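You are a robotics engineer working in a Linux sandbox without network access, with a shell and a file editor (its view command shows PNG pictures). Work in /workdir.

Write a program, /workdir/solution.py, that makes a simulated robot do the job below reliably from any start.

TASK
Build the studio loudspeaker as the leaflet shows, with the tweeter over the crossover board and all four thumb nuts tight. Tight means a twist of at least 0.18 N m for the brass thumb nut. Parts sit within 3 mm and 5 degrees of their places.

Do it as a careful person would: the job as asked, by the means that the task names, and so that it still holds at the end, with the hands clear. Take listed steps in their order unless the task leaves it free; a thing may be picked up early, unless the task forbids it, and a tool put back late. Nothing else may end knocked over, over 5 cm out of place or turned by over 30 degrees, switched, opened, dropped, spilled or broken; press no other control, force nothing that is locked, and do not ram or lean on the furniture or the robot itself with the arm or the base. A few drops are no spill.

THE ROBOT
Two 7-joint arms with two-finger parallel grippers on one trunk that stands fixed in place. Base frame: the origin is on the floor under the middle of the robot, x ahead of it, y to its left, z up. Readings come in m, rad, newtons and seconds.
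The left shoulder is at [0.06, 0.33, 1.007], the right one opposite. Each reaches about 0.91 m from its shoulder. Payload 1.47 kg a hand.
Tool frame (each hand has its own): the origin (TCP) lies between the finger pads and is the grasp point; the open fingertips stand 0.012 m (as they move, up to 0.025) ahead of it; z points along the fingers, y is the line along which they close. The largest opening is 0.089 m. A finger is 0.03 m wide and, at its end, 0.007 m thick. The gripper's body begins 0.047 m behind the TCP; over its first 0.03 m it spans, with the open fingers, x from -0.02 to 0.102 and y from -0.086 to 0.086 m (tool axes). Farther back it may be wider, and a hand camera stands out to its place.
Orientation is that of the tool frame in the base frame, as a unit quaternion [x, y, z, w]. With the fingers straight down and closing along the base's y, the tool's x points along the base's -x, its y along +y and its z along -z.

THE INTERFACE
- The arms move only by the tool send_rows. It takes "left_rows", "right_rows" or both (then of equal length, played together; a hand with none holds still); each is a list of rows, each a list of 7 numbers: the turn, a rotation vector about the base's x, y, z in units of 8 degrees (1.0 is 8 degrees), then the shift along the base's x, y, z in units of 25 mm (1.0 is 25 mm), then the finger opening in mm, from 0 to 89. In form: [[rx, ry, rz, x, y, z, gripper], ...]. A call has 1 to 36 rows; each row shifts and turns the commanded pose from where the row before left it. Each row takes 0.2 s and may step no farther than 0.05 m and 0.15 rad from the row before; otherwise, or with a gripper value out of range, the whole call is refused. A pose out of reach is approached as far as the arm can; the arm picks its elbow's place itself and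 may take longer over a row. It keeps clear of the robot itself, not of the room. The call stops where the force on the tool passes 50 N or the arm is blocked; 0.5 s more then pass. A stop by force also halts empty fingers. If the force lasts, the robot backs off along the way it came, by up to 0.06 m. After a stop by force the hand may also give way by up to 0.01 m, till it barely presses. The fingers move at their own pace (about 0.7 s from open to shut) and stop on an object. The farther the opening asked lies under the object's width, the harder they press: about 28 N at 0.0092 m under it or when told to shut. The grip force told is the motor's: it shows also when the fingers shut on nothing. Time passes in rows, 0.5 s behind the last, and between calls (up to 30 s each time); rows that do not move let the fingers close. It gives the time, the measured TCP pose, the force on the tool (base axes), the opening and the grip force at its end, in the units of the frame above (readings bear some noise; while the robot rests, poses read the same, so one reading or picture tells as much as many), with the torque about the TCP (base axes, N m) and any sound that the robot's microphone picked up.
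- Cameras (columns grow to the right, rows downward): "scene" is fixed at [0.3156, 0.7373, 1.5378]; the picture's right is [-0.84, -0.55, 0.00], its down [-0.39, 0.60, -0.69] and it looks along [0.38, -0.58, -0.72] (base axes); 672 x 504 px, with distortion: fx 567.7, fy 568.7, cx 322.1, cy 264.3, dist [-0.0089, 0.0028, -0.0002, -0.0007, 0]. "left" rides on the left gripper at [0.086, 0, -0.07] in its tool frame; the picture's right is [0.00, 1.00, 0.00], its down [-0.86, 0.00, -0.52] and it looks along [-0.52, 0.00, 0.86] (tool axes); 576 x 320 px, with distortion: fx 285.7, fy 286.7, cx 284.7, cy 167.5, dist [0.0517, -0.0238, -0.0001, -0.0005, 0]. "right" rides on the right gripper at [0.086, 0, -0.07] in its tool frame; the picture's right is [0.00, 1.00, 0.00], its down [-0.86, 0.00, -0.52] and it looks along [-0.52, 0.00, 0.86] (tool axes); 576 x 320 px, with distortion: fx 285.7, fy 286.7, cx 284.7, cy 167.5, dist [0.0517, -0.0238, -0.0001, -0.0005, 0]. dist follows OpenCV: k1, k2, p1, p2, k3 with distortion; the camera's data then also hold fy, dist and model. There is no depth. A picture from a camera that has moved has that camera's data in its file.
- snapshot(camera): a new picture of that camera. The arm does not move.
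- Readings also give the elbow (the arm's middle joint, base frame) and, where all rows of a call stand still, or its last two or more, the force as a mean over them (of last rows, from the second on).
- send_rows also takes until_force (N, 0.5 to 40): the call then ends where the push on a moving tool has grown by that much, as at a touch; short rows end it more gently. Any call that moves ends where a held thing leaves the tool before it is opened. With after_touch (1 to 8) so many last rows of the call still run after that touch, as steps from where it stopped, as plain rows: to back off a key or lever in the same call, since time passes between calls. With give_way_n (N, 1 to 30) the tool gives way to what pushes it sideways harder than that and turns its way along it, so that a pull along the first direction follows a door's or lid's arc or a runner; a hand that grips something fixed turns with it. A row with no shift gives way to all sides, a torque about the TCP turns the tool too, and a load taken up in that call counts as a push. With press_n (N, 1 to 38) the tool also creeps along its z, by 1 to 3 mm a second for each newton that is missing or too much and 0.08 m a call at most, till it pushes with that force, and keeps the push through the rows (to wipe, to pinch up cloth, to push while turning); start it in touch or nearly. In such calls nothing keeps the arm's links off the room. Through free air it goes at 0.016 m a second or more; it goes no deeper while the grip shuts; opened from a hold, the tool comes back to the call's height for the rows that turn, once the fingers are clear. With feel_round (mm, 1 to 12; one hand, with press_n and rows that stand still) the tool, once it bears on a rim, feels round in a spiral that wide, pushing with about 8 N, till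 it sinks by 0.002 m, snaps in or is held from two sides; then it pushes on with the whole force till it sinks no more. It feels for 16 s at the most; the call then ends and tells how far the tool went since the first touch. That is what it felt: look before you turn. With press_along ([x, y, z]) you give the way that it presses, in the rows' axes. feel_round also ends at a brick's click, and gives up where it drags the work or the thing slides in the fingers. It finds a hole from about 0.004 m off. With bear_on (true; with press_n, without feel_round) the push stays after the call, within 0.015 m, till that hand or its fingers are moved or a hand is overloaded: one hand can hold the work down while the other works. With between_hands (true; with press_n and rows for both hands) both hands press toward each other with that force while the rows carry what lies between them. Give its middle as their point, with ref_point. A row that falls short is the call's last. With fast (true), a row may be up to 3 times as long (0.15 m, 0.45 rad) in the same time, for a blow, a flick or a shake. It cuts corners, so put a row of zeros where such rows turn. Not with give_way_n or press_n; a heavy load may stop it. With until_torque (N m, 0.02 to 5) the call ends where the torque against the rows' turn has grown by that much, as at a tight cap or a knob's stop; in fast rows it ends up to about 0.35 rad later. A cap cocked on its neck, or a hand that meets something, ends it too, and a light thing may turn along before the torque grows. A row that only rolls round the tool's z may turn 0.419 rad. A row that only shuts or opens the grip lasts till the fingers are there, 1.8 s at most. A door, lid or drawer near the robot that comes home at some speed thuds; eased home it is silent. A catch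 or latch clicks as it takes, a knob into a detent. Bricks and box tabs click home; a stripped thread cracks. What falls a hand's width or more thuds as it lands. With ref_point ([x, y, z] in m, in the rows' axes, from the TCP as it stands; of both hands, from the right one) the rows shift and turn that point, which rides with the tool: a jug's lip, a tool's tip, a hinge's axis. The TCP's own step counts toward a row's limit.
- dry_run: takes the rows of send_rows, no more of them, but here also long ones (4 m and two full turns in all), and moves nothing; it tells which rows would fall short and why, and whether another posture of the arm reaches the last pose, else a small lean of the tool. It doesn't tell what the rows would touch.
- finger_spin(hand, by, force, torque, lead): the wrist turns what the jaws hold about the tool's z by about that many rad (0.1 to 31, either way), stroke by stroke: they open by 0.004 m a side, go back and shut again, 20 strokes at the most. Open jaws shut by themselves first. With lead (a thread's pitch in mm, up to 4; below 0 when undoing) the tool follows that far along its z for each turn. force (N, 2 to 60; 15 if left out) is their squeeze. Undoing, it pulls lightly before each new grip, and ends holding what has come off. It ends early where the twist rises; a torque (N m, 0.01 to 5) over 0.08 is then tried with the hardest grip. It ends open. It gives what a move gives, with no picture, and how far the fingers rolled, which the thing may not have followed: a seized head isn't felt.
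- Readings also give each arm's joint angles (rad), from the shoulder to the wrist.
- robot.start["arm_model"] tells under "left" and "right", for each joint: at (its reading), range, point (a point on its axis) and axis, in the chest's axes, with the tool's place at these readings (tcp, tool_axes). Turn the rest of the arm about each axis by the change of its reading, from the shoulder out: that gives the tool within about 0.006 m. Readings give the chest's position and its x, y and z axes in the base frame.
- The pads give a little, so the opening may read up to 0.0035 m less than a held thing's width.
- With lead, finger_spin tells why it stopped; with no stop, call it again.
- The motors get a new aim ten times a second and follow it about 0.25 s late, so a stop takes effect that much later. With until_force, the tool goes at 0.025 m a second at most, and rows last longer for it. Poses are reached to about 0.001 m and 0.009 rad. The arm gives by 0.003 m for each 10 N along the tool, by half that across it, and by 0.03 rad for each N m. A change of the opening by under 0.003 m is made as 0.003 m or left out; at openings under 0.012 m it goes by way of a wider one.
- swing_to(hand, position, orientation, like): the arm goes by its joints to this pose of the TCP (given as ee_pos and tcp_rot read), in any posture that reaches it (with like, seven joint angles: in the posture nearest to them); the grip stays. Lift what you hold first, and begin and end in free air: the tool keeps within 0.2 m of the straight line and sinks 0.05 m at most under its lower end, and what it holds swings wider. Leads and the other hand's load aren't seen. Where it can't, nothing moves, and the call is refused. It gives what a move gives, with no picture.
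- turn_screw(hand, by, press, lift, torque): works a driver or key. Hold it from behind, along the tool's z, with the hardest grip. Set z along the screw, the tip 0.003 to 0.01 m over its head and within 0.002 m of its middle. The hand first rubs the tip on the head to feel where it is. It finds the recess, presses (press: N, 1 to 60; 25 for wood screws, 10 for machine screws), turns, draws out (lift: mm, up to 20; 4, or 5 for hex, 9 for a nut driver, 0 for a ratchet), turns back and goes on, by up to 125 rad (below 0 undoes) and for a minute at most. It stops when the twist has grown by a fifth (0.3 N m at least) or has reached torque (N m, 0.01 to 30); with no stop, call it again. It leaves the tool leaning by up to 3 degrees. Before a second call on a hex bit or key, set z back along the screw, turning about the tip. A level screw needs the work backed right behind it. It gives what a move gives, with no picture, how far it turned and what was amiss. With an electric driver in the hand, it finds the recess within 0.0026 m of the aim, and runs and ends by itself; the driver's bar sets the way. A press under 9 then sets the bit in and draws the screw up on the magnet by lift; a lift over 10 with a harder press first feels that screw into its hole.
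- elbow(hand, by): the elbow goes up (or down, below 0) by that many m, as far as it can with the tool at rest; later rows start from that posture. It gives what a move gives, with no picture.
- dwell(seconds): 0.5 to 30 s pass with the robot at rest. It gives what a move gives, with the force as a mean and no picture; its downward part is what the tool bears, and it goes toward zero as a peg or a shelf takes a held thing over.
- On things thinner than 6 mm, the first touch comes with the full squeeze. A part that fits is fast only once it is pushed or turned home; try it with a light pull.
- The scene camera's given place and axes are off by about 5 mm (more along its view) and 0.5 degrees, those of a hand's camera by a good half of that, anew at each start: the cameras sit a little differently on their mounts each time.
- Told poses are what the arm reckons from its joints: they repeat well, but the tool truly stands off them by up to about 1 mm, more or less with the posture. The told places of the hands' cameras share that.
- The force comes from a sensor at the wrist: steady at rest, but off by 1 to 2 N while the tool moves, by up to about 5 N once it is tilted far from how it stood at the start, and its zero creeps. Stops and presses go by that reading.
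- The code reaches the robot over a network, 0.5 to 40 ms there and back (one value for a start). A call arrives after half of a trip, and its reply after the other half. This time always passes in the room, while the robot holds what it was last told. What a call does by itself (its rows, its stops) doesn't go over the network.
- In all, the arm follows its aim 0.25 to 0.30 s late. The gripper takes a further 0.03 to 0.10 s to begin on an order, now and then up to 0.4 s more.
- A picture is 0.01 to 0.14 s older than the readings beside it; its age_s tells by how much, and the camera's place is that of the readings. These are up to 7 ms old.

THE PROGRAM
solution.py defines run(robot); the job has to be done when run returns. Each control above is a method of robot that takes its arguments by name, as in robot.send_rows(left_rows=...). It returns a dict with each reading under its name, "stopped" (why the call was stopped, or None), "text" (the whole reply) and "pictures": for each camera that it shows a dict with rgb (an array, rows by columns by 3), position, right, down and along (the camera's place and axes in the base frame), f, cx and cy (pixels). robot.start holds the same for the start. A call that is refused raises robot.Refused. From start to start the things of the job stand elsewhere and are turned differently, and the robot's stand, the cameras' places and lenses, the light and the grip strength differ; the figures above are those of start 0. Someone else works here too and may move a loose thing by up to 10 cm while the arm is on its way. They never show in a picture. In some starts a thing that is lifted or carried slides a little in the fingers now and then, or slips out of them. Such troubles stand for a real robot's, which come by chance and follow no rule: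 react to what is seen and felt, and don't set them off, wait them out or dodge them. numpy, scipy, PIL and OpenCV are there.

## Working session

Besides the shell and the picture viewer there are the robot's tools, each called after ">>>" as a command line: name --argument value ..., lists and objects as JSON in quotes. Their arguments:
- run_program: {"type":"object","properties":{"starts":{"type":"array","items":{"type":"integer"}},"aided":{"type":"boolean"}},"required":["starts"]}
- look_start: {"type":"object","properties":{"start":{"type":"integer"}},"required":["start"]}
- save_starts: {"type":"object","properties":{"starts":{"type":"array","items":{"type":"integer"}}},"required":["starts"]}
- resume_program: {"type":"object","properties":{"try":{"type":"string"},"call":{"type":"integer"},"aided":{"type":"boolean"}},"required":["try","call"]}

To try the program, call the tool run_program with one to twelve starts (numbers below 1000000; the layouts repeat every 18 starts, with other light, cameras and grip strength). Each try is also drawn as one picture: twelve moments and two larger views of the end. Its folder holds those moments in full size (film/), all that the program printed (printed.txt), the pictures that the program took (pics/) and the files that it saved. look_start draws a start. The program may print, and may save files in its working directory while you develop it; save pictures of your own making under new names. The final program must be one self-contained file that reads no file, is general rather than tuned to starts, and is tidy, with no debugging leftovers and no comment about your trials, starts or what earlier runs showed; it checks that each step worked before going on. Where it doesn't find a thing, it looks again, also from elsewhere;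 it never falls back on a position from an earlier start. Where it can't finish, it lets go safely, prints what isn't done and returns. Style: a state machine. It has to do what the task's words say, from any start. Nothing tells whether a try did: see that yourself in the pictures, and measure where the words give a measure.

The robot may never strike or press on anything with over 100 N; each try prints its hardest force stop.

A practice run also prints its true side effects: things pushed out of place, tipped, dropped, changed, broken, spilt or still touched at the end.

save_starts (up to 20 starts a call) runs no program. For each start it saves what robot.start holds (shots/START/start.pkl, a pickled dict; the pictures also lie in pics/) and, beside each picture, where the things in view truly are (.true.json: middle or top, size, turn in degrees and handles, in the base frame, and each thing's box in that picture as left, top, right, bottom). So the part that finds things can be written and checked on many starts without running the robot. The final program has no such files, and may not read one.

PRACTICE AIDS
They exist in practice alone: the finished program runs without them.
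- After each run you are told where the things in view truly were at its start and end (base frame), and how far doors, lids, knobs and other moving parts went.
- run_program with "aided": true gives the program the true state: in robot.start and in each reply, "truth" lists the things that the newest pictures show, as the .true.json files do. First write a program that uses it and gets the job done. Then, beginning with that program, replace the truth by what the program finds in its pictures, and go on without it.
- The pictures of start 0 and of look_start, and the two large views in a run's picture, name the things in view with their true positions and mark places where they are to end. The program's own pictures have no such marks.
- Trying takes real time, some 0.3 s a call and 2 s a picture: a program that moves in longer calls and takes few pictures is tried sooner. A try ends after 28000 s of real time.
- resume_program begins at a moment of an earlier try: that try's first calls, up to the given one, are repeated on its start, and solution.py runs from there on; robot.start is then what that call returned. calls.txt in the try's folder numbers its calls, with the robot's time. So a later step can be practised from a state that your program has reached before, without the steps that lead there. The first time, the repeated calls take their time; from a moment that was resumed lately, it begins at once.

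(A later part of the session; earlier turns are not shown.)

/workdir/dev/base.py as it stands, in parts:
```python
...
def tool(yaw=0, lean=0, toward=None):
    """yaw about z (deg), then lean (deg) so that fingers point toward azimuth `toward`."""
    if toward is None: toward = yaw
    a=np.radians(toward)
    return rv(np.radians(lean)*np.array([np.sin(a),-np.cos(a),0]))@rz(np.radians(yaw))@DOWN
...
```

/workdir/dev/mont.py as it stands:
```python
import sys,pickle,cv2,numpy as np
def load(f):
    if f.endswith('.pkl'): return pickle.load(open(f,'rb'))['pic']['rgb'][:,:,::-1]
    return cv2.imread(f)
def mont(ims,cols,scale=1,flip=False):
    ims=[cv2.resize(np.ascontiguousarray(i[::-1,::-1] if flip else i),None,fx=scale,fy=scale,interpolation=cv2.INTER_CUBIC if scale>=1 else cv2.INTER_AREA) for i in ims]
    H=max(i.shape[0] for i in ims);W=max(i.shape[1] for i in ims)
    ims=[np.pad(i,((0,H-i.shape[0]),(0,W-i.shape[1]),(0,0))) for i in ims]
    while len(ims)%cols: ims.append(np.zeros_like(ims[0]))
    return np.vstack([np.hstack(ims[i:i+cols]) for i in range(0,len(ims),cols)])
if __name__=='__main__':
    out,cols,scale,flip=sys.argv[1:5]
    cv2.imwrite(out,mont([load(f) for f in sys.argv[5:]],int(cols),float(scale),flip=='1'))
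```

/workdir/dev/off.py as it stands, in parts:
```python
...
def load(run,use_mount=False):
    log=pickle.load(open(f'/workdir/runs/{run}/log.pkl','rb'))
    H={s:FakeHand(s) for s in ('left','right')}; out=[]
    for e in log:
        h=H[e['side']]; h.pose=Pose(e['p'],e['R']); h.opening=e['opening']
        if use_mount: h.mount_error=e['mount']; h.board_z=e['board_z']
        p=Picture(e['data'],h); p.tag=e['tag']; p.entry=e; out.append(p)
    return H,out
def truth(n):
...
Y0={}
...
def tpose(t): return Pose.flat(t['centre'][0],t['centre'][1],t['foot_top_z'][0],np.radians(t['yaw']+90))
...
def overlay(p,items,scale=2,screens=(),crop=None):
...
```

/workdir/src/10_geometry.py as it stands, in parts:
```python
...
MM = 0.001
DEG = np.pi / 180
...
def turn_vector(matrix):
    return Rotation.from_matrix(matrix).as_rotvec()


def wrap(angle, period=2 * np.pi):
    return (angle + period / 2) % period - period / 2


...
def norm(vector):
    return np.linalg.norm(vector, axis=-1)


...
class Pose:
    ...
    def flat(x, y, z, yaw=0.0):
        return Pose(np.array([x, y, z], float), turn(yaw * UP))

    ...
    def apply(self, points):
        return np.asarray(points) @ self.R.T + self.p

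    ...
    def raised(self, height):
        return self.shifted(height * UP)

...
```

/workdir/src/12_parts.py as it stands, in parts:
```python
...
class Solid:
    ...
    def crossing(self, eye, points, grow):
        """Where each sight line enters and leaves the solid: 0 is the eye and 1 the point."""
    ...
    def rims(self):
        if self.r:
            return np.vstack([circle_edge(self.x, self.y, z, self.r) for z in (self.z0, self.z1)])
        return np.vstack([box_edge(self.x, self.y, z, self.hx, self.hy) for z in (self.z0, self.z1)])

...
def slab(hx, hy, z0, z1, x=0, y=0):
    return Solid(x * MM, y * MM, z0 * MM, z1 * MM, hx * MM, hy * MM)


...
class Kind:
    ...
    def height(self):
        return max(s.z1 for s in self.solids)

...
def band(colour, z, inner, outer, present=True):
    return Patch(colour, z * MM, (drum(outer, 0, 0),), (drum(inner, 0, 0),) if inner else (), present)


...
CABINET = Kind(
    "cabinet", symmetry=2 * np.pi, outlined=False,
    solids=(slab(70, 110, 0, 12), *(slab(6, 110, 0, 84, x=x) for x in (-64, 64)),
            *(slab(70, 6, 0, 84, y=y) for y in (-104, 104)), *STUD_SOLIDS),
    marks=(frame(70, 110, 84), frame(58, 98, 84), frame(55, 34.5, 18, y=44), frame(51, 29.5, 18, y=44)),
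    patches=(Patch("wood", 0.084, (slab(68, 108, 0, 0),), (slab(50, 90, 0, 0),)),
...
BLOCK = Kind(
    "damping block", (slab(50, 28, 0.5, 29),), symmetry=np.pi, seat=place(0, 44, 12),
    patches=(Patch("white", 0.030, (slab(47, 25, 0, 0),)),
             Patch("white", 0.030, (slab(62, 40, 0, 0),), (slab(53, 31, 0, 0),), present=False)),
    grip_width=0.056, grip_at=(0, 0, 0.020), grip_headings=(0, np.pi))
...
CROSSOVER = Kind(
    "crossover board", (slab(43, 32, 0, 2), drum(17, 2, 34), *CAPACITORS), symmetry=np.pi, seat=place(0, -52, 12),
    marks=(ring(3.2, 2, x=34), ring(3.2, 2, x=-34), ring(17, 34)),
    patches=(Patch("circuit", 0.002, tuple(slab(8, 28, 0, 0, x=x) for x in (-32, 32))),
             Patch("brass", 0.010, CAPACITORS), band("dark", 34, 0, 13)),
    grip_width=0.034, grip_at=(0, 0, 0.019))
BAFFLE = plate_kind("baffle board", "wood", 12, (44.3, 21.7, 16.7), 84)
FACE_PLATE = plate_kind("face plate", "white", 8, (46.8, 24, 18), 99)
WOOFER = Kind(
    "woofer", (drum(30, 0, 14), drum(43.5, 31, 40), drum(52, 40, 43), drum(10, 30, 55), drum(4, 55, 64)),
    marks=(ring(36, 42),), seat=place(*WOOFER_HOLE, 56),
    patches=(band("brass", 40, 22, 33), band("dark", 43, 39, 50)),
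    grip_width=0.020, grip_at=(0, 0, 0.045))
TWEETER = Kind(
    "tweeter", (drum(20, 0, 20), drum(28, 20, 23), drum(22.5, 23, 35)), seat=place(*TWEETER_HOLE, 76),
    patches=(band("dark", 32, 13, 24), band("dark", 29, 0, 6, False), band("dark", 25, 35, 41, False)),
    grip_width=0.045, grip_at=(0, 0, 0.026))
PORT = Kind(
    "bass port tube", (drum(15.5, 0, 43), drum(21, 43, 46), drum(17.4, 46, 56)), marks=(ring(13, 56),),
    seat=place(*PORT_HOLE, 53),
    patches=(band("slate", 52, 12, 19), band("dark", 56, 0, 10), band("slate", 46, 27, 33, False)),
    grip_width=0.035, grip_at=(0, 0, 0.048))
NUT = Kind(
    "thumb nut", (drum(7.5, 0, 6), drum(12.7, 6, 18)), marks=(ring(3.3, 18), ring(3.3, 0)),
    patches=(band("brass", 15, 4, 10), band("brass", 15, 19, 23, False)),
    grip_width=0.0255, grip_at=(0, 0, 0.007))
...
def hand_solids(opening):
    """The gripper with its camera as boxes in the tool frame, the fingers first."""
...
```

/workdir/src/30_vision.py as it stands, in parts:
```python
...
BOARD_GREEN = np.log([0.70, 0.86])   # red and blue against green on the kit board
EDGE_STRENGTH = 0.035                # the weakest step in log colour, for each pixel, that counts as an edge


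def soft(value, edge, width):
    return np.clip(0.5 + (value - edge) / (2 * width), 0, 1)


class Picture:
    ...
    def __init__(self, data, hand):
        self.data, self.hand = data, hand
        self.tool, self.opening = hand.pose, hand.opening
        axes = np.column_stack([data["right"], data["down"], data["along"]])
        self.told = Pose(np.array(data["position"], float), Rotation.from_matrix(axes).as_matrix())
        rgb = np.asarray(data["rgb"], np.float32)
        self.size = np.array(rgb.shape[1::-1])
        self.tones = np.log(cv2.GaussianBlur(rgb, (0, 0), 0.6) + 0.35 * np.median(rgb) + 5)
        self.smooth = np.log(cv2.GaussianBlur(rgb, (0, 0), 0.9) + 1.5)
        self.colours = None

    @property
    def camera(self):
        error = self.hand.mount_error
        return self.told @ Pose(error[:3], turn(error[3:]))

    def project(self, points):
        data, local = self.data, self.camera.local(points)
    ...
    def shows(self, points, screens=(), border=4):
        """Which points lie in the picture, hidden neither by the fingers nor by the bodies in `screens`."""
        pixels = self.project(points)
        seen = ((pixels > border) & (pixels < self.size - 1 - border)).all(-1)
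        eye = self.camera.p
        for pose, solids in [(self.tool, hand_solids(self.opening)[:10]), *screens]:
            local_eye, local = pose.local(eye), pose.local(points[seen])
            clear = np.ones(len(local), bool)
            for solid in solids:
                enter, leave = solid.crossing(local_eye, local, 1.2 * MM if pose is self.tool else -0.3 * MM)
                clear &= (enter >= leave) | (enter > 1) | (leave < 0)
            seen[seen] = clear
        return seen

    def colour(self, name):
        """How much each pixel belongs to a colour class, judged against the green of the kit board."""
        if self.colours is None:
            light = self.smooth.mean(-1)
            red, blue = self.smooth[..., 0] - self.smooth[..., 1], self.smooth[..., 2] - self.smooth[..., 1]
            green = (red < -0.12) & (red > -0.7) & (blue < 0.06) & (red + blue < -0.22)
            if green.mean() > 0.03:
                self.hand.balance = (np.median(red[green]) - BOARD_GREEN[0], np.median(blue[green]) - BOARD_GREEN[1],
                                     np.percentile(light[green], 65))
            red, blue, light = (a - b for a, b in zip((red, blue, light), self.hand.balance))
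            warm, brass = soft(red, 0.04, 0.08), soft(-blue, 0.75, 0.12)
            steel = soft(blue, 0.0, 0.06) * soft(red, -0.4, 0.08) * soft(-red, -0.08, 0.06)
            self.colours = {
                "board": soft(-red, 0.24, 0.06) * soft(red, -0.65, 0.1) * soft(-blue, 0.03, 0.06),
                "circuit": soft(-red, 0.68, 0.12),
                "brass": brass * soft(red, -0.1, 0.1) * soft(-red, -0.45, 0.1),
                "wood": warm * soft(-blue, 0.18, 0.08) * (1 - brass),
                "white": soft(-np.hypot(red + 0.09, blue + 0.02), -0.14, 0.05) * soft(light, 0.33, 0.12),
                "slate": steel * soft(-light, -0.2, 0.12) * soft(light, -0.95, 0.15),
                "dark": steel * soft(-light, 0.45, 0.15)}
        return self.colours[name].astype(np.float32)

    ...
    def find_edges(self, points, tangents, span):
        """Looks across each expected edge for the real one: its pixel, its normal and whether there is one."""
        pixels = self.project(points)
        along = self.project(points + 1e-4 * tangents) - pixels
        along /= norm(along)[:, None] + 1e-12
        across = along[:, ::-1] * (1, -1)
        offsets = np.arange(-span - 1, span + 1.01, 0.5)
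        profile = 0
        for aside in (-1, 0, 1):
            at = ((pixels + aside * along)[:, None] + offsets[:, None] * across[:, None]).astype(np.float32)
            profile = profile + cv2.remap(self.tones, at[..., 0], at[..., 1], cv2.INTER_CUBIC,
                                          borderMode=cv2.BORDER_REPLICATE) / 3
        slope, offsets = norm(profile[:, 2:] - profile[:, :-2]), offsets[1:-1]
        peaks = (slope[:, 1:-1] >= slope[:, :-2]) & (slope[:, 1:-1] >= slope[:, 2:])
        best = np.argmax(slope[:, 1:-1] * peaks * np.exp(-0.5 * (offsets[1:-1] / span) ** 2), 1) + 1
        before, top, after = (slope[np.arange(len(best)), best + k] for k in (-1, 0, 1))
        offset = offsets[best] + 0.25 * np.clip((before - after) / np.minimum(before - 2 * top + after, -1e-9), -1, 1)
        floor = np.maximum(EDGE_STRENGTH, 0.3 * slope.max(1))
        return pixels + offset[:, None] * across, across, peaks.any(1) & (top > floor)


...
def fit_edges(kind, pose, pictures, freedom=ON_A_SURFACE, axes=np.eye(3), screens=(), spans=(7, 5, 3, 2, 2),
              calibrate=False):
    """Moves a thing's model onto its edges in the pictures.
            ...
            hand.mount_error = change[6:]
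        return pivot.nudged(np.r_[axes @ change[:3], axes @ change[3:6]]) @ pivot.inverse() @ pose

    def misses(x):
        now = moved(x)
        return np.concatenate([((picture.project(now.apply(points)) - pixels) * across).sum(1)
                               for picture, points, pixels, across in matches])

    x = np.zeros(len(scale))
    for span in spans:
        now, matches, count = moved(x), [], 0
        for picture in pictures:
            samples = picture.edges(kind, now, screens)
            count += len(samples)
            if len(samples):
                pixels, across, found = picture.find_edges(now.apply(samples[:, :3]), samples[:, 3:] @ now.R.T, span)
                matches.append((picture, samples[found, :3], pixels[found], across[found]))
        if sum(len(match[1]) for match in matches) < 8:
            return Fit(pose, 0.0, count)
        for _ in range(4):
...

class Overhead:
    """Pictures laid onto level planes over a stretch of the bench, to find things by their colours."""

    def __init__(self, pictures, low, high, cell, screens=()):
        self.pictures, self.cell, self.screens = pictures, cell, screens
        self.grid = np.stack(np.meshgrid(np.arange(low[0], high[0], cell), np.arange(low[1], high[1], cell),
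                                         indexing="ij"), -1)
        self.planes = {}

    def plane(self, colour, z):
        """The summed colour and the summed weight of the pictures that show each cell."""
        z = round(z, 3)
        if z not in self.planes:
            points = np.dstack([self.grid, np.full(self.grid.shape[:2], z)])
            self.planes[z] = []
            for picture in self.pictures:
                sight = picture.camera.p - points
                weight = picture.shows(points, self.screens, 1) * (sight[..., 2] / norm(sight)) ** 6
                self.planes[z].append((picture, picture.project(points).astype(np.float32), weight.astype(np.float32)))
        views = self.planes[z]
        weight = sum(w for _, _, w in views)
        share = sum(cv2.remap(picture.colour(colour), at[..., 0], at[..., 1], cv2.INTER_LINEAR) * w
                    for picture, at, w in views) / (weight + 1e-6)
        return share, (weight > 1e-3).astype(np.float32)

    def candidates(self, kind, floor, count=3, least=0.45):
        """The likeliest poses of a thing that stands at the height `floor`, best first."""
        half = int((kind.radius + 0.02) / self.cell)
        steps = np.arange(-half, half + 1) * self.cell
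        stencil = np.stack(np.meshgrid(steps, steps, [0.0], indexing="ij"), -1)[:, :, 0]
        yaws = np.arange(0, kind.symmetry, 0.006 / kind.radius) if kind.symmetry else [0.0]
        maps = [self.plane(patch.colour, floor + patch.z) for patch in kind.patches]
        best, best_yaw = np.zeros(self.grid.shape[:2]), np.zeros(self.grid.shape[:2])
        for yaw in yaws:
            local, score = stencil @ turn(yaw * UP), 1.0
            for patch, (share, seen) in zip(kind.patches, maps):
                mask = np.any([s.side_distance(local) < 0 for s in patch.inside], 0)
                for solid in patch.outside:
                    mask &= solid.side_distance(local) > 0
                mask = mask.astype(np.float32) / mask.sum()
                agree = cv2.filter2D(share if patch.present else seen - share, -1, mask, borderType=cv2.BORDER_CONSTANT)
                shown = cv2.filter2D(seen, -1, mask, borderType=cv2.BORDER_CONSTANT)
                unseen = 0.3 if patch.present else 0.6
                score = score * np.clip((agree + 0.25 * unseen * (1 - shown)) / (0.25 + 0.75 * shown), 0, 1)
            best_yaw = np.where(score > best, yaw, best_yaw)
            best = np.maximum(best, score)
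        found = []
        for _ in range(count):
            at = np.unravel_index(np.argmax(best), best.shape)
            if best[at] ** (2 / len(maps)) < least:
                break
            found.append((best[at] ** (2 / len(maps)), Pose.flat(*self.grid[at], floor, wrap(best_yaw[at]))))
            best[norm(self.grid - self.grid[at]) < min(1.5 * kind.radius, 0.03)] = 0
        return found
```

View /workdir/my/a.png

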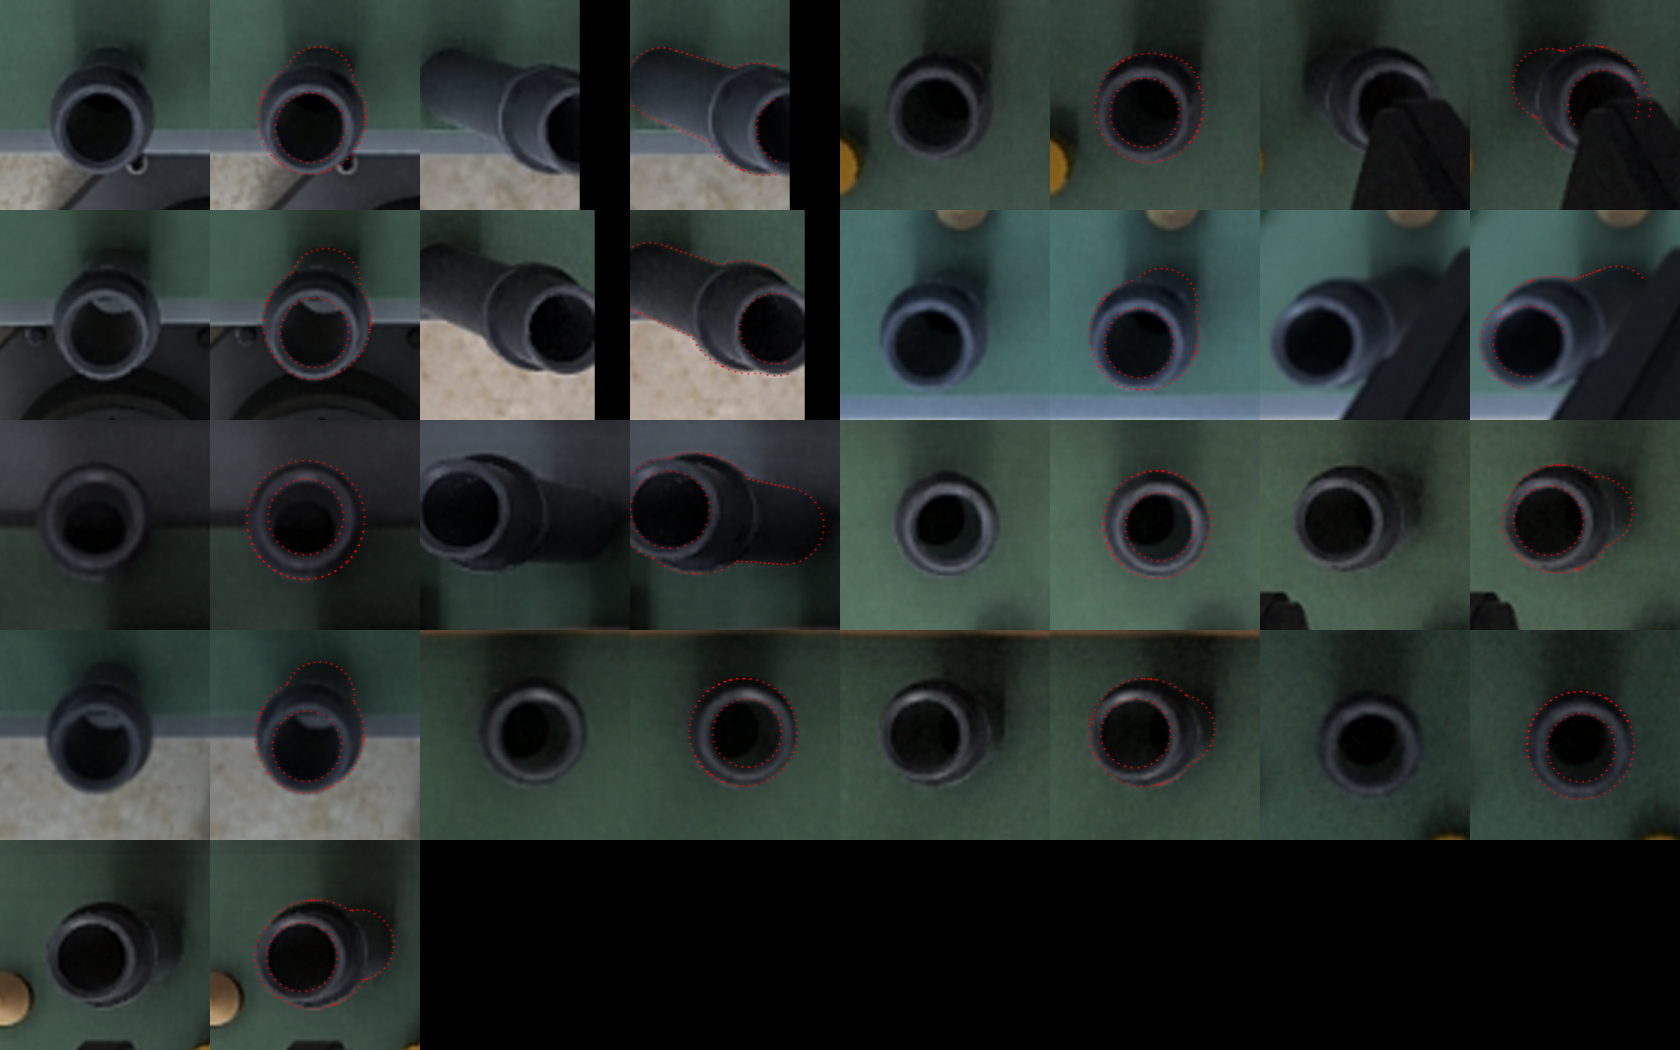

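```bash
cd /workdir && python3 - <<'EOF'
s=open('src/30_vision.py').read()
s=s.replace('''                "slate": steel * soft(-light, -0.2, 0.12) * soft(light, -0.95, 0.15),
                "dark": steel * soft(-light, 0.45, 0.15)}''','''                "slate": steel * soft(-light, -0.3, 0.12) * soft(light, -1.15, 0.15),
                "dark": steel * soft(-light, 0.45, 0.15),
                "black": soft(-light, 1.0, 0.2)}''')
s=s.replace('''        self.colours = None

''','''        self.colours = None
        self.unhidden = np.ones(rgb.shape[:2], np.float32)
        for solid in hand_solids(self.opening)[:10]:
            outline = cv2.convexHull(self.project(self.tool.apply(solid.rims()[:, :3])).astype(np.int32))
            cv2.fillConvexPoly(self.unhidden, outline, 0)
        self.unhidden = cv2.erode(self.unhidden, np.ones((9, 9)))

''',1)
a=s.index("class Overhead:")
s=s[:a]+'''class Overhead:
    """Pictures laid onto level planes over a stretch of the bench, to find things by their colours."""

    def __init__(self, pictures, centre, reach, cell, screens=()):
        self.pictures, self.cell, self.screens = pictures, cell, screens
        self.grid = np.stack(np.meshgrid(*[np.arange(c - r, c + r, cell) for c, r in zip(centre, reach)],
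                                         indexing="ij"), -1)

    def views(self, colour, z):
        """For each picture: how much each cell has the colour, and how well the picture shows the cell."""
        points = np.dstack([self.grid, np.full(self.grid.shape[:2], z)])
        for picture in self.pictures:
            at, sight = picture.project(points).astype(np.float32), picture.camera.p - points
            share, free = (cv2.remap(image, at, None, cv2.INTER_LINEAR)
                           for image in (picture.colour(colour), picture.unhidden))
            free[free > 0] *= picture.clear_of(points[free > 0], self.screens)
            yield share, free * (sight[..., 2] / norm(sight)).astype(np.float32) ** 6

    def plane(self, colour, z):
        shares, weights = map(np.array, zip(*self.views(colour, z)))
        return (shares * weights).sum(0) / (weights.sum(0) + 1e-6), (weights.sum(0) > 1e-3).astype(np.float32)

    def disagreement(self, colour, z):
        """How much the pictures differ about this colour if it lies at this height."""
        shares, weights = map(np.array, zip(*self.views(colour, z)))
        mean = (shares * weights).sum(0) / (weights.sum(0) + 1e-6)
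        return (weights * (shares - mean) ** 2).sum() / ((weights * shares).sum() + 1e-6)

'''+s[s.index("    def candidates(self"):]
a=s.index("        eye = self.camera.p\n        for pose, solids in [(self.tool"); b=s.index("    def colour(self")
s=s[:a]+'''        seen[seen] = (self.clear_of(points[seen], screens)
                      & self.clear_of(points[seen], [(self.tool, hand_solids(self.opening)[:10])], 1.2 * MM))
        return seen

    def clear_of(self, points, bodies, grow=-0.3 * MM):
        clear = np.ones(len(points), bool)
        for pose, solids in bodies:
            eye, local = pose.local(self.camera.p), pose.local(points)
            for solid in solids:
                enter, leave = solid.crossing(eye, local, grow)
                clear &= (enter >= leave) | (enter > 1) | (leave < 0)
        return clear

'''+s[b:]
s=s.replace('''    x = np.zeros(len(scale))
    for span''','''    x = np.zeros(len(scale))
    if calibrate:
        x[6:] = hand.mount_error / scale[6:]
    for span''')
open('src/30_vision.py','w').write(s)
s=open('src/12_parts.py').read()
s=s.replace('''patches=(band("slate", 52, 12, 19), band("dark", 56, 0, 10), band("slate", 46, 27, 33, False)),''','''patches=(band("slate", 56, 13.5, 17), band("black", 56, 0, 11), band("black", 46, 26, 32, False)),''')
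open('src/12_parts.py','w').write(s)
EOF
cat > my/t3.py <<'EOF'
exec(open('/workdir/dev/off.py').read())
KN={'loudspeaker cabinet':CABINET,'woofer':WOOFER,'damping block':BLOCK,'crossover board':CROSSOVER,'tweeter':TWEETER,'bass port tube':PORT,'brass thumb nut':NUT}
def calibrated(n,verbose=False):
    H,P=load(f'008_start{n}'); S=[p for p in P if p.tag=='survey']
    t0=time.time(); ov=Overhead(S,(0.68,0),(0.25,0.65),0.005)
    zs=np.arange(.68,.84,.01); d=[ov.disagreement('board',z) for z in zs]; z=zs[np.argmin(d)]
    if verbose: print('== start',n,'z',z.round(3),f'{time.time()-t0:.1f}s')
    plates={}
    for side,k in (('left',BAFFLE),('right',FACE_PLATE)):
        t0=time.time(); sc,po=ov.candidates(k,z+.016)[0]
        own=[p for p in P if p.hand.side==side]
        f=fit_edges(k,po,[p for p in own if p.tag=='survey'],[.02,.02,.02,1e-5,1e-5,.3],spans=(9,7,5,3))
        f2=fit_edges(k,f.pose,own,[.02,.02,.02,.004,.004,.3],calibrate=True,spans=(12,9,7,5,3,2,2))
        plates[side]=f2.pose; H[side].board_z=f2.pose.p[2]-.016
        if verbose: print(k.name[:6],f'{time.time()-t0:.1f}s {sc:.2f} {f.quality:.2f} {f2.quality:.2f}',((f2.pose.p-[.735,Y0[n]+.275*H[side].sign,.768])*1e3).round(1),(turn_vector(f2.pose.R)/DEG).round(2),(H[side].mount_error*1e3).round(1))
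    return H,P,plates
if __name__=='__main__':
  for n in map(int,sys.argv[1:]):
    H,P,plates=calibrated(n,True); T=truth(n); S=[p for p in P if p.tag in('survey','behind')]
    screens=[]
    for name,k in KN.items():
        t0=time.time()
        C=Overhead(S,(.67,Y0[n]),(.23,.5),np.clip(k.radius/16,.002,.005),screens).candidates(k,.752,count=5 if k is NUT else 2,least=0.3)
        t1=time.time(); out=[]
        for sc,po in C:
            near=sorted(S,key=lambda p:norm((p.camera.p-po.p)[:2]))[:3]
            f=fit_edges(k,po,near,screens=screens)
            e=min((norm((tpose(t).p-f.pose.p)[:2]),wrap(tpose(t).yaw-f.pose.yaw,k.symmetry) if k.symmetry else 0) for t in T if t['name']==name)
            out.append(f'{sc:.2f}/{f.quality:.2f}'+(f' OK {e[0]*1e3:.1f},{e[1]/DEG:.0f}' if e[0]<.012 else f' x({po.p[0]:.2f},{po.p[1]:.2f})'))
            if k is CABINET and not screens: screens.append((f.pose,(slab(70,110,0,84),)))
        print(k.name[:9].ljust(9),f'{t1-t0:.1f}s',' | '.join(out))
EOF
python3 my/t3.py 0 1 2 6 > my/o1.txt & python3 my/t3.py 7 8 10 12 15 > my/o2.txt; wait; cat my/o1.txt my/o2.txt
```

```text
== start 0 z 0.77 0.4s
baffle 2.5s 0.82 0.86 0.93 [-0.2 -1.  -0.9] [ 0.1   0.02 -0.03] [ 2.3 -0.3 -1.9 -0.8 -1.3 -2.8]
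face p 2.8s 0.91 0.70 0.75 [-0.6 -0.2  1.5] [-0.01  0.14 -0.1 ] [-0.2  3.1  2.9 -1.1  2.5  2.8]
cabinet   1.5s 0.81/0.47 OK 1.2,180 | 0.64/0.20 x(0.73,0.39)
woofer    0.1s 0.85/0.93 OK 1.1,0
damping b 0.4s 0.99/0.82 OK 1.1,-0 | 0.68/0.47 x(0.71,-0.24)
crossover 0.9s 0.80/0.93 OK 0.7,0
tweeter   0.8s 0.98/0.85 OK 1.3,0 | 0.48/0.32 x(0.50,0.10)
bass port 0.6s 0.96/0.86 OK 1.1,0 | 0.65/0.29 x(0.46,-0.08)
thumb nut 0.4s 1.00/0.71 OK 1.2,0 | 1.00/0.81 OK 1.0,0 | 1.00/0.69 OK 1.0,0 | 0.90/0.74 OK 1.0,0 | 0.59/0.41 x(0.53,0.45)
== start 1 z 0.77 0.5s
baffle 2.7s 0.84 0.49 0.76 [0.7 0.8 0.7] [-0.18 -0.04  0.1 ] [ 1.5  2.6  3.5 -1.9 -0.4  7.3]
face p 2.7s 0.88 0.64 0.72 [-0.5 -0.1  2. ] [-0.23  0.11 -0.1 ] [ 0.5  2.2 -2.4  3.9  5.4  8.2]
cabinet   1.0s 0.79/0.56 OK 0.5,0 | 0.69/0.23 x(0.73,0.39)
woofer    0.1s 0.87/0.85 OK 1.3,0
damping b 0.5s 0.94/0.74 OK 1.6,-0 | 0.68/0.56 x(0.71,-0.24)
crossover 0.7s 0.89/0.92 OK 1.2,-0
tweeter   0.4s 0.97/0.92 OK 1.8,0 | 0.53/0.29 x(0.53,0.60)
bass port 0.4s 0.90/0.70 OK 0.4,0 | 0.65/0.38 x(0.46,-0.08)
thumb nut 0.3s 1.00/0.69 OK 0.3,0 | 1.00/0.67 OK 0.9,0 | 1.00/0.69 OK 1.2,0 | 1.00/0.69 OK 0.6,0 | 0.60/0.38 x(0.55,0.59)
== start 2 z 0.77 0.3s
baffle 2.9s 0.70 0.76 0.95 [1.5 1.1 0.8] [ 0.06 -0.16  0.03] [-0.1  1.2 -5.   1.5  7.   1.8]
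face p 2.7s 0.92 0.62 0.86 [0.4 0.5 1.7] [-0.07 -0.13  0.09] [-0.1  0.9 -0.5 -6.9 -4.6  0.5]
cabinet   1.1s 0.82/0.55 OK 1.6,-0 | 0.62/0.35 x(0.72,-0.06)
woofer    0.1s 0.82/0.94 OK 2.0,0
damping b 0.6s 0.94/0.93 OK 0.4,0 | 0.68/0.40 x(0.71,-0.39)
crossover 0.7s 0.91/0.77 OK 0.9,-0
tweeter   0.4s 0.98/0.98 OK 0.5,0 | 0.49/0.36 x(0.56,0.41)
bass port 0.4s 0.72/0.81 OK 0.3,0 | 0.54/0.29 x(0.46,-0.09)
thumb nut 0.3s 1.00/0.77 x(0.76,-0.17) | 1.00/0.79 OK 1.2,0 | 1.00/0.73 OK 0.4,0 | 1.00/0.71 OK 1.1,0 | 0.72/0.34 x(0.61,-0.10)
== start 6 z 0.77 0.3s
baffle 2.7s 0.82 0.78 0.81 [0.2 0.9 0.8] [ 0.   -0.15 -0.11] [ 0.5 -0.4  4.1  4.8 -1.  -1.6]
face p 2.5s 0.92 0.44 0.62 [ 1.3 -0.4  3.5] [-0.07 -0.   -0.08] [ 0.9 -1.7  0.5  0.6 -1.6  4.2]
cabinet   1.0s 0.82/0.32 OK 0.9,-180 | 0.61/0.16 x(0.72,0.05)
woofer    0.1s 0.85/0.78 OK 1.3,0
damping b 0.4s 1.00/0.64 OK 0.9,0 | 0.68/0.38 x(0.71,-0.34)
crossover 0.7s 0.86/0.90 OK 1.4,-0
tweeter   0.4s 0.95/0.69 OK 0.4,0 | 0.48/0.34 x(0.57,0.44)
bass port 0.4s 0.93/0.83 OK 1.6,0 | 0.65/0.38 x(0.47,-0.08)
thumb nut 0.4s 1.00/0.66 OK 1.7,0 | 1.00/0.71 OK 1.8,0 | 0.99/0.51 OK 0.6,0 | 0.74/0.45 OK 5.2,0 | 0.65/0.35 x(0.59,0.23)
== start 7 z 0.77 0.4s
baffle 2.5s 0.77 0.71 0.78 [-0.8  0.5 -0.3] [ 0.09  0.02 -0.05] [ 3.5  1.1 -0.4 -2.2  0.7 -3.3]
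face p 2.5s 0.88 0.75 0.86 [-0.   0.3  0.9] [-0.02  0.07 -0.03] [ 2.   3.6 -1.3 -0.6  3.4  1.8]
cabinet   1.0s 0.74/0.66 OK 0.9,0 | 0.61/0.23 x(0.73,0.34)
woofer    0.1s 0.83/0.92 OK 1.0,0
damping b 0.4s 0.88/0.84 OK 1.0,-1 | 0.67/0.37 x(0.71,-0.29)
crossover 0.7s 0.85/0.81 OK 1.1,0
tweeter   0.5s 0.96/0.96 OK 0.5,0 | 0.47/0.36 x(0.59,0.40)
bass port 0.5s 0.86/0.72 OK 1.1,0 | 0.64/0.35 x(0.46,-0.08)
thumb nut 0.3s 1.00/0.74 OK 1.3,0 | 1.00/0.76 OK 1.1,0 | 1.00/0.75 OK 1.3,0 | 0.99/0.86 OK 0.7,0 | 0.63/0.20 x(0.53,0.43)
== start 8 z 0.77 0.4s
baffle 3.7s 0.78 0.77 0.87 [-0.3 -1.4 -0.6] [-0.02  0.03 -0.04] [ 4.   1.2 -1.3 -3.4 -5.1 -7.5]
face p 2.9s 0.89 0.58 0.79 [-0.6 -0.1  2.1] [-0.2   0.05  0.16] [-0.   2.5 -1.4 -7.5  6.7 -5.2]
cabinet   1.1s 0.78/0.43 OK 1.2,-180 | 0.62/0.21 x(0.73,0.34)
woofer    0.1s 0.84/0.96 OK 1.6,0
damping b 0.4s 0.87/0.78 OK 1.2,-0 | 0.68/0.46 x(0.71,-0.29)
crossover 0.7s 0.64/0.94 OK 1.0,-0
tweeter   0.4s 0.96/0.81 OK 1.9,0 | 0.48/0.21 x(0.57,0.44)
bass port 0.4s 0.92/0.69 OK 1.0,0 | 0.64/0.38 x(0.46,-0.08)
thumb nut 0.3s 1.00/0.75 OK 1.3,0 | 1.00/0.66 OK 1.0,0 | 0.95/0.79 OK 1.4,0 | 0.76/0.47 OK 4.0,0 | 0.71/0.44 x(0.53,0.28)
== start 10 z 0.77 0.3s
baffle 2.6s 0.75 0.63 0.86 [ 1.3 -0.4  0.4] [ 0.02 -0.04 -0.01] [-0.1  1.9  0.5 -6.1  4.  -4.2]
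face p 2.5s 0.94 0.38 0.50 [ 0.3 -0.3  4.5] [-0.21  0.07 -0.03] [ 0.2  1.9 -1.6 -1.6  2.8  0.8]
cabinet   1.1s 0.80/0.27 OK 0.8,180 | 0.61/0.14 x(0.73,0.19)
woofer    0.1s 0.86/0.87 OK 1.5,0
damping b 0.4s 0.99/0.44 OK 0.5,-1 | 0.69/0.50 x(0.71,-0.44)
crossover 0.8s 0.85/0.75 OK 1.4,-0
tweeter   0.4s 1.00/0.58 OK 1.8,0 | 0.46/0.25 x(0.62,0.34)
bass port 0.4s 0.86/0.81 OK 1.8,0 | 0.61/0.38 x(0.46,-0.08)
thumb nut 0.3s 1.00/0.54 OK 1.1,0 | 1.00/0.52 OK 0.7,0 | 1.00/0.84 OK 2.2,0 | 0.96/0.62 OK 0.8,0 | 0.62/0.30 x(0.56,0.13)
== start 12 z 0.77 0.3s
baffle 2.7s 0.87 0.49 0.85 [ 1.2 -0.5 -0.2] [ 0.08  0.01 -0.03] [ 3.2  1.   8.9 -1.5 -6.1  6.5]
face p 2.6s 0.92 0.67 0.77 [-0.6 -0.2  0.8] [ 0.02  0.02 -0.06] [-1.1  3.3  2.7  2.2  1.   1.5]
cabinet   1.0s 0.79/0.45 OK 0.6,180 | 0.58/0.36 x(0.72,-0.01)
woofer    0.1s 0.83/0.76 OK 1.5,0
damping b 0.4s 0.89/0.94 OK 0.9,-0 | 0.67/0.43 x(0.71,-0.34)
crossover 0.6s 0.85/0.85 OK 1.1,0
tweeter   0.6s 0.96/0.94 OK 0.7,0 | 0.49/0.35 x(0.46,-0.06)
bass port 0.7s 0.85/0.71 OK 0.4,0 | 0.54/0.32 x(0.46,-0.08)
thumb nut 0.3s 1.00/0.73 OK 0.3,0 | 0.99/0.61 OK 2.0,0 | 0.99/0.77 OK 1.5,0 | 0.98/0.70 OK 0.7,0 | 0.60/0.32 x(0.55,0.48)
== start 15 z 0.77 0.3s
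baffle 2.9s 0.84 0.63 0.78 [-0.3 -0.8  0.8] [ 0.01 -0.02 -0.  ] [-0.1 -0.4  6.7  1.2  0.5  3.9]
face p 2.6s 0.87 0.73 0.87 [-0.7 -0.2  1.5] [-0.04 -0.   -0.09] [-1.4 -1.4 -4.2  2.4 -5.3 -0.5]
cabinet   0.9s 0.80/0.57 OK 0.2,0 | 0.60/0.28 x(0.73,0.30)
woofer    0.1s 0.85/0.82 OK 0.6,0
damping b 0.3s 1.00/0.93 OK 0.9,0 | 0.68/0.42 x(0.71,-0.34)
crossover 0.7s 0.85/0.85 OK 0.9,0
tweeter   0.5s 0.98/0.86 OK 0.5,0 | 0.47/0.44 x(0.59,0.35)
bass port 0.5s 0.93/0.75 OK 0.6,0 | 0.53/0.31 x(0.47,-0.08)
thumb nut 0.3s 1.00/0.70 OK 1.7,0 | 1.00/0.67 OK 1.0,0 | 1.00/0.81 OK 1.2,0 | 1.00/0.73 OK 1.0,0 | 0.58/0.37 x(0.60,0.26)
```

```bash
cd /workdir && python3 - <<'EOF'
s=open('src/30_vision.py').read()
s=s.replace("self.tones = np.log(cv2.GaussianBlur(rgb, (0, 0), 0.6) + 0.35 * np.median(rgb) + 5)",
"self.tones = cv2.GaussianBlur((rgb + 0.35 * np.median(rgb) + 5) ** GAMMA, (0, 0), 0.6)")
s=s.replace("        slope, offsets = norm(profile[:, 2:] - profile[:, :-2]), offsets[1:-1]",
"        profile /= GAMMA * profile.mean(1, keepdims=True)\n        slope, offsets = norm(profile[:, 2:] - profile[:, :-2]), offsets[1:-1]")
s=s.replace("def soft(","GAMMA = float(__import__('os').environ.get('G', 1))\n\n\ndef soft(",1)
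open('src/30_vision.py','w').write(s)
EOF
cat > my/t5.py <<'EOF'
exec(open('/workdir/dev/off.py').read())
for n in (0,1,2,6,7,8,10,12,15):
    H,P=load(f'008_start{n}'); o=[]
    for side,k in (('left',BAFFLE),('right',FACE_PLATE)):
        own=[p for p in P if p.hand.side==side]; tp=np.array([.735,Y0[n]+.275*H[side].sign,.768])
        f2=fit_edges(k,Pose.flat(*tp),own,[.02,.02,.02,.004,.004,.3],calibrate=True,spans=(12,9,7,5,3,2,2))
        o.append(f'{f2.quality:.2f} {((f2.pose.p-tp)*1e3).round(1)} {(H[side].mount_error[2]*1e3).round(1)}')
    print(n,'   '.join(o))
EOF
(G=0.3 python3 my/t5.py; echo; G=1 python3 my/t5.py) > my/o1.txt & (G=1.6 python3 my/t5.py;echo; G=2.2 python3 my/t5.py) > my/o2.txt; wait; cat my/o1.txt; echo; cat my/o2.txt
```

```text
0 0.95 [-0.3 -1.  -0.9] -1.8   0.83 [-0.7 -0.2  1.3] 3.0
1 0.80 [0.7 0.8 0.6] 3.6   0.78 [-0.6 -0.2  1.8] -2.4
2 0.95 [1.4 1.1 0.7] -5.0   0.91 [0.4 0.5 1.4] -0.4
6 0.89 [0.2 0.9 0.7] 4.2   0.73 [ 1.3 -0.4  2.9] 0.9
7 0.88 [-0.9  0.5 -0.5] -0.3   0.90 [-0.   0.3  0.7] -1.3
8 0.92 [-0.4 -1.4 -0.7] -1.2   0.84 [-0.7 -0.1  2. ] -1.4
10 0.91 [ 1.3 -0.4  0.2] 0.7   0.61 [ 0.3 -0.4  3.7] -1.0
12 0.92 [ 1.2 -0.4 -0.4] 9.0   0.83 [-0.6 -0.2  0.6] 2.7
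15 0.88 [-0.3 -0.7  0.6] 6.9   0.91 [-0.8 -0.2  1.4] -4.2

0 0.96 [-0.3 -1.  -1. ] -1.8   0.91 [-0.7 -0.2  1.2] 3.0
1 0.82 [0.7 0.8 0.5] 3.6   0.82 [-0.6 -0.2  1.7] -2.4
2 0.96 [1.4 1.1 0.7] -5.0   0.94 [0.4 0.5 1.3] -0.3
6 0.94 [0.2 1.  0.6] 4.2   0.85 [ 1.3 -0.4  2.4] 1.2
7 0.94 [-0.9  0.5 -0.7] -0.3   0.93 [-0.1  0.3  0.6] -1.3
8 0.93 [-0.4 -1.4 -0.8] -1.2   0.88 [-0.7 -0.1  1.9] -1.4
10 0.93 [ 1.3 -0.4  0.1] 0.8   0.84 [ 0.3 -0.5  2.7] -0.3
12 0.94 [ 1.1 -0.4 -0.6] 9.1   0.90 [-0.5 -0.1  0.5] 2.7
15 0.94 [-0.3 -0.7  0.4] 7.0   0.95 [-0.8 -0.2  1.3] -4.1

0 0.96 [-0.3 -1.  -1. ] -1.8   0.93 [-0.7 -0.2  1.1] 3.0
1 0.82 [0.7 0.8 0.5] 3.6   0.84 [-0.7 -0.2  1.6] -2.3
2 0.96 [1.4 1.1 0.6] -4.9   0.96 [0.4 0.5 1.3] -0.3
6 0.95 [0.1 1.  0.6] 4.2   0.91 [ 1.2 -0.4  2.2] 1.3
7 0.96 [-0.9  0.6 -0.8] -0.2   0.94 [-0.1  0.3  0.6] -1.2
8 0.94 [-0.4 -1.4 -0.9] -1.2   0.90 [-0.7 -0.1  1.8] -1.3
10 0.94 [ 1.3 -0.3  0. ] 0.8   0.92 [ 0.3 -0.5  2.3] -0.1
12 0.94 [ 1.1 -0.4 -0.6] 9.1   0.92 [-0.5 -0.1  0.4] 2.7
15 0.95 [-0.3 -0.7  0.3] 7.1   0.97 [-0.8 -0.2  1.3] -4.1

0 0.96 [-0.3 -1.  -1. ] -1.8   0.94 [-0.7 -0.2  1. ] 3.0
1 0.82 [0.7 0.9 0.4] 3.7   0.85 [-0.6 -0.1  1.5] -2.3
2 0.96 [1.4 1.1 0.6] -4.9   0.97 [0.3 0.5 1.2] -0.3
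6 0.95 [0.1 1.  0.5] 4.2   0.94 [ 1.2 -0.3  2.1] 1.3
7 0.96 [-0.9  0.6 -0.9] -0.2   0.95 [-0.1  0.3  0.5] -1.2
8 0.94 [-0.4 -1.4 -0.9] -1.2   0.91 [-0.7 -0.1  1.8] -1.3
10 0.95 [ 1.2 -0.3 -0. ] 0.8   0.95 [ 0.3 -0.5  2.2] -0.0
12 0.95 [ 1.1 -0.4 -0.7] 9.1   0.93 [-0.6 -0.1  0.4] 2.7
15 0.96 [-0.4 -0.7  0.3] 7.1   0.97 [-0.8 -0.2  1.2] -4.1
```

```bash
cd /workdir && python3 - <<'EOF'
s=open('src/30_vision.py').read()
s=s.replace("GAMMA = float(__import__('os').environ.get('G', 1))\n\n\n","")
s=s.replace("EDGE_STRENGTH =","GAMMA = 2.2                          # edges are placed in linear light, where blur does not shift them\nEDGE_STRENGTH =",1)
s=s.replace("yaws = np.arange(0, kind.symmetry, 0.006 / kind.radius) if kind.symmetry else [0.0]","yaws = np.arange(0, kind.symmetry, 1.6 * self.cell / kind.radius) if kind.symmetry else [0.0]")
s=s.replace("half = int((kind.radius + 0.02) / self.cell)","half = int((kind.radius + 0.02) / self.cell) + 2")
open('src/30_vision.py','w').write(s)
EOF
cat > my/t6.py <<'EOF'
exec(open('/workdir/dev/off.py').read())
ims=[]
for n in (0,12):
    H,P=load(f'008_start{n}'); 
    for side,k in (('left',BAFFLE),('right',FACE_PLATE)):
        own=[p for p in P if p.hand.side==side]; tp=np.array([.735,Y0[n]+.275*H[side].sign,.768])
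        fit_edges(k,Pose.flat(*tp),own,[.02,.02,.02,.004,.004,.3],calibrate=True,spans=(12,9,7,5,3,2,2))
    p=[p for p in P if p.tag=='survey'][2 if n==0 else 5]
    f=fit_edges(CABINET,Pose.flat(.717,Y0[n],.752),[p]); print(f.quality,f.pose.p)
    ims+=[overlay(p,[],3,crop=(f.pose.raised(.05).p,140)),overlay(p,[(CABINET,f.pose)],3,crop=(f.pose.raised(.05).p,140))]
cv2.imwrite('my/a.png',(255*(mont([i[:560] for i in ims],2)/255)**0.7).astype(np.uint8))
EOF
python3 my/t6.py
```

```text
0.8233995584988962 [0.7164 0.119  0.752 ]
0.8125 [0.7173 0.0206 0.752 ]
```

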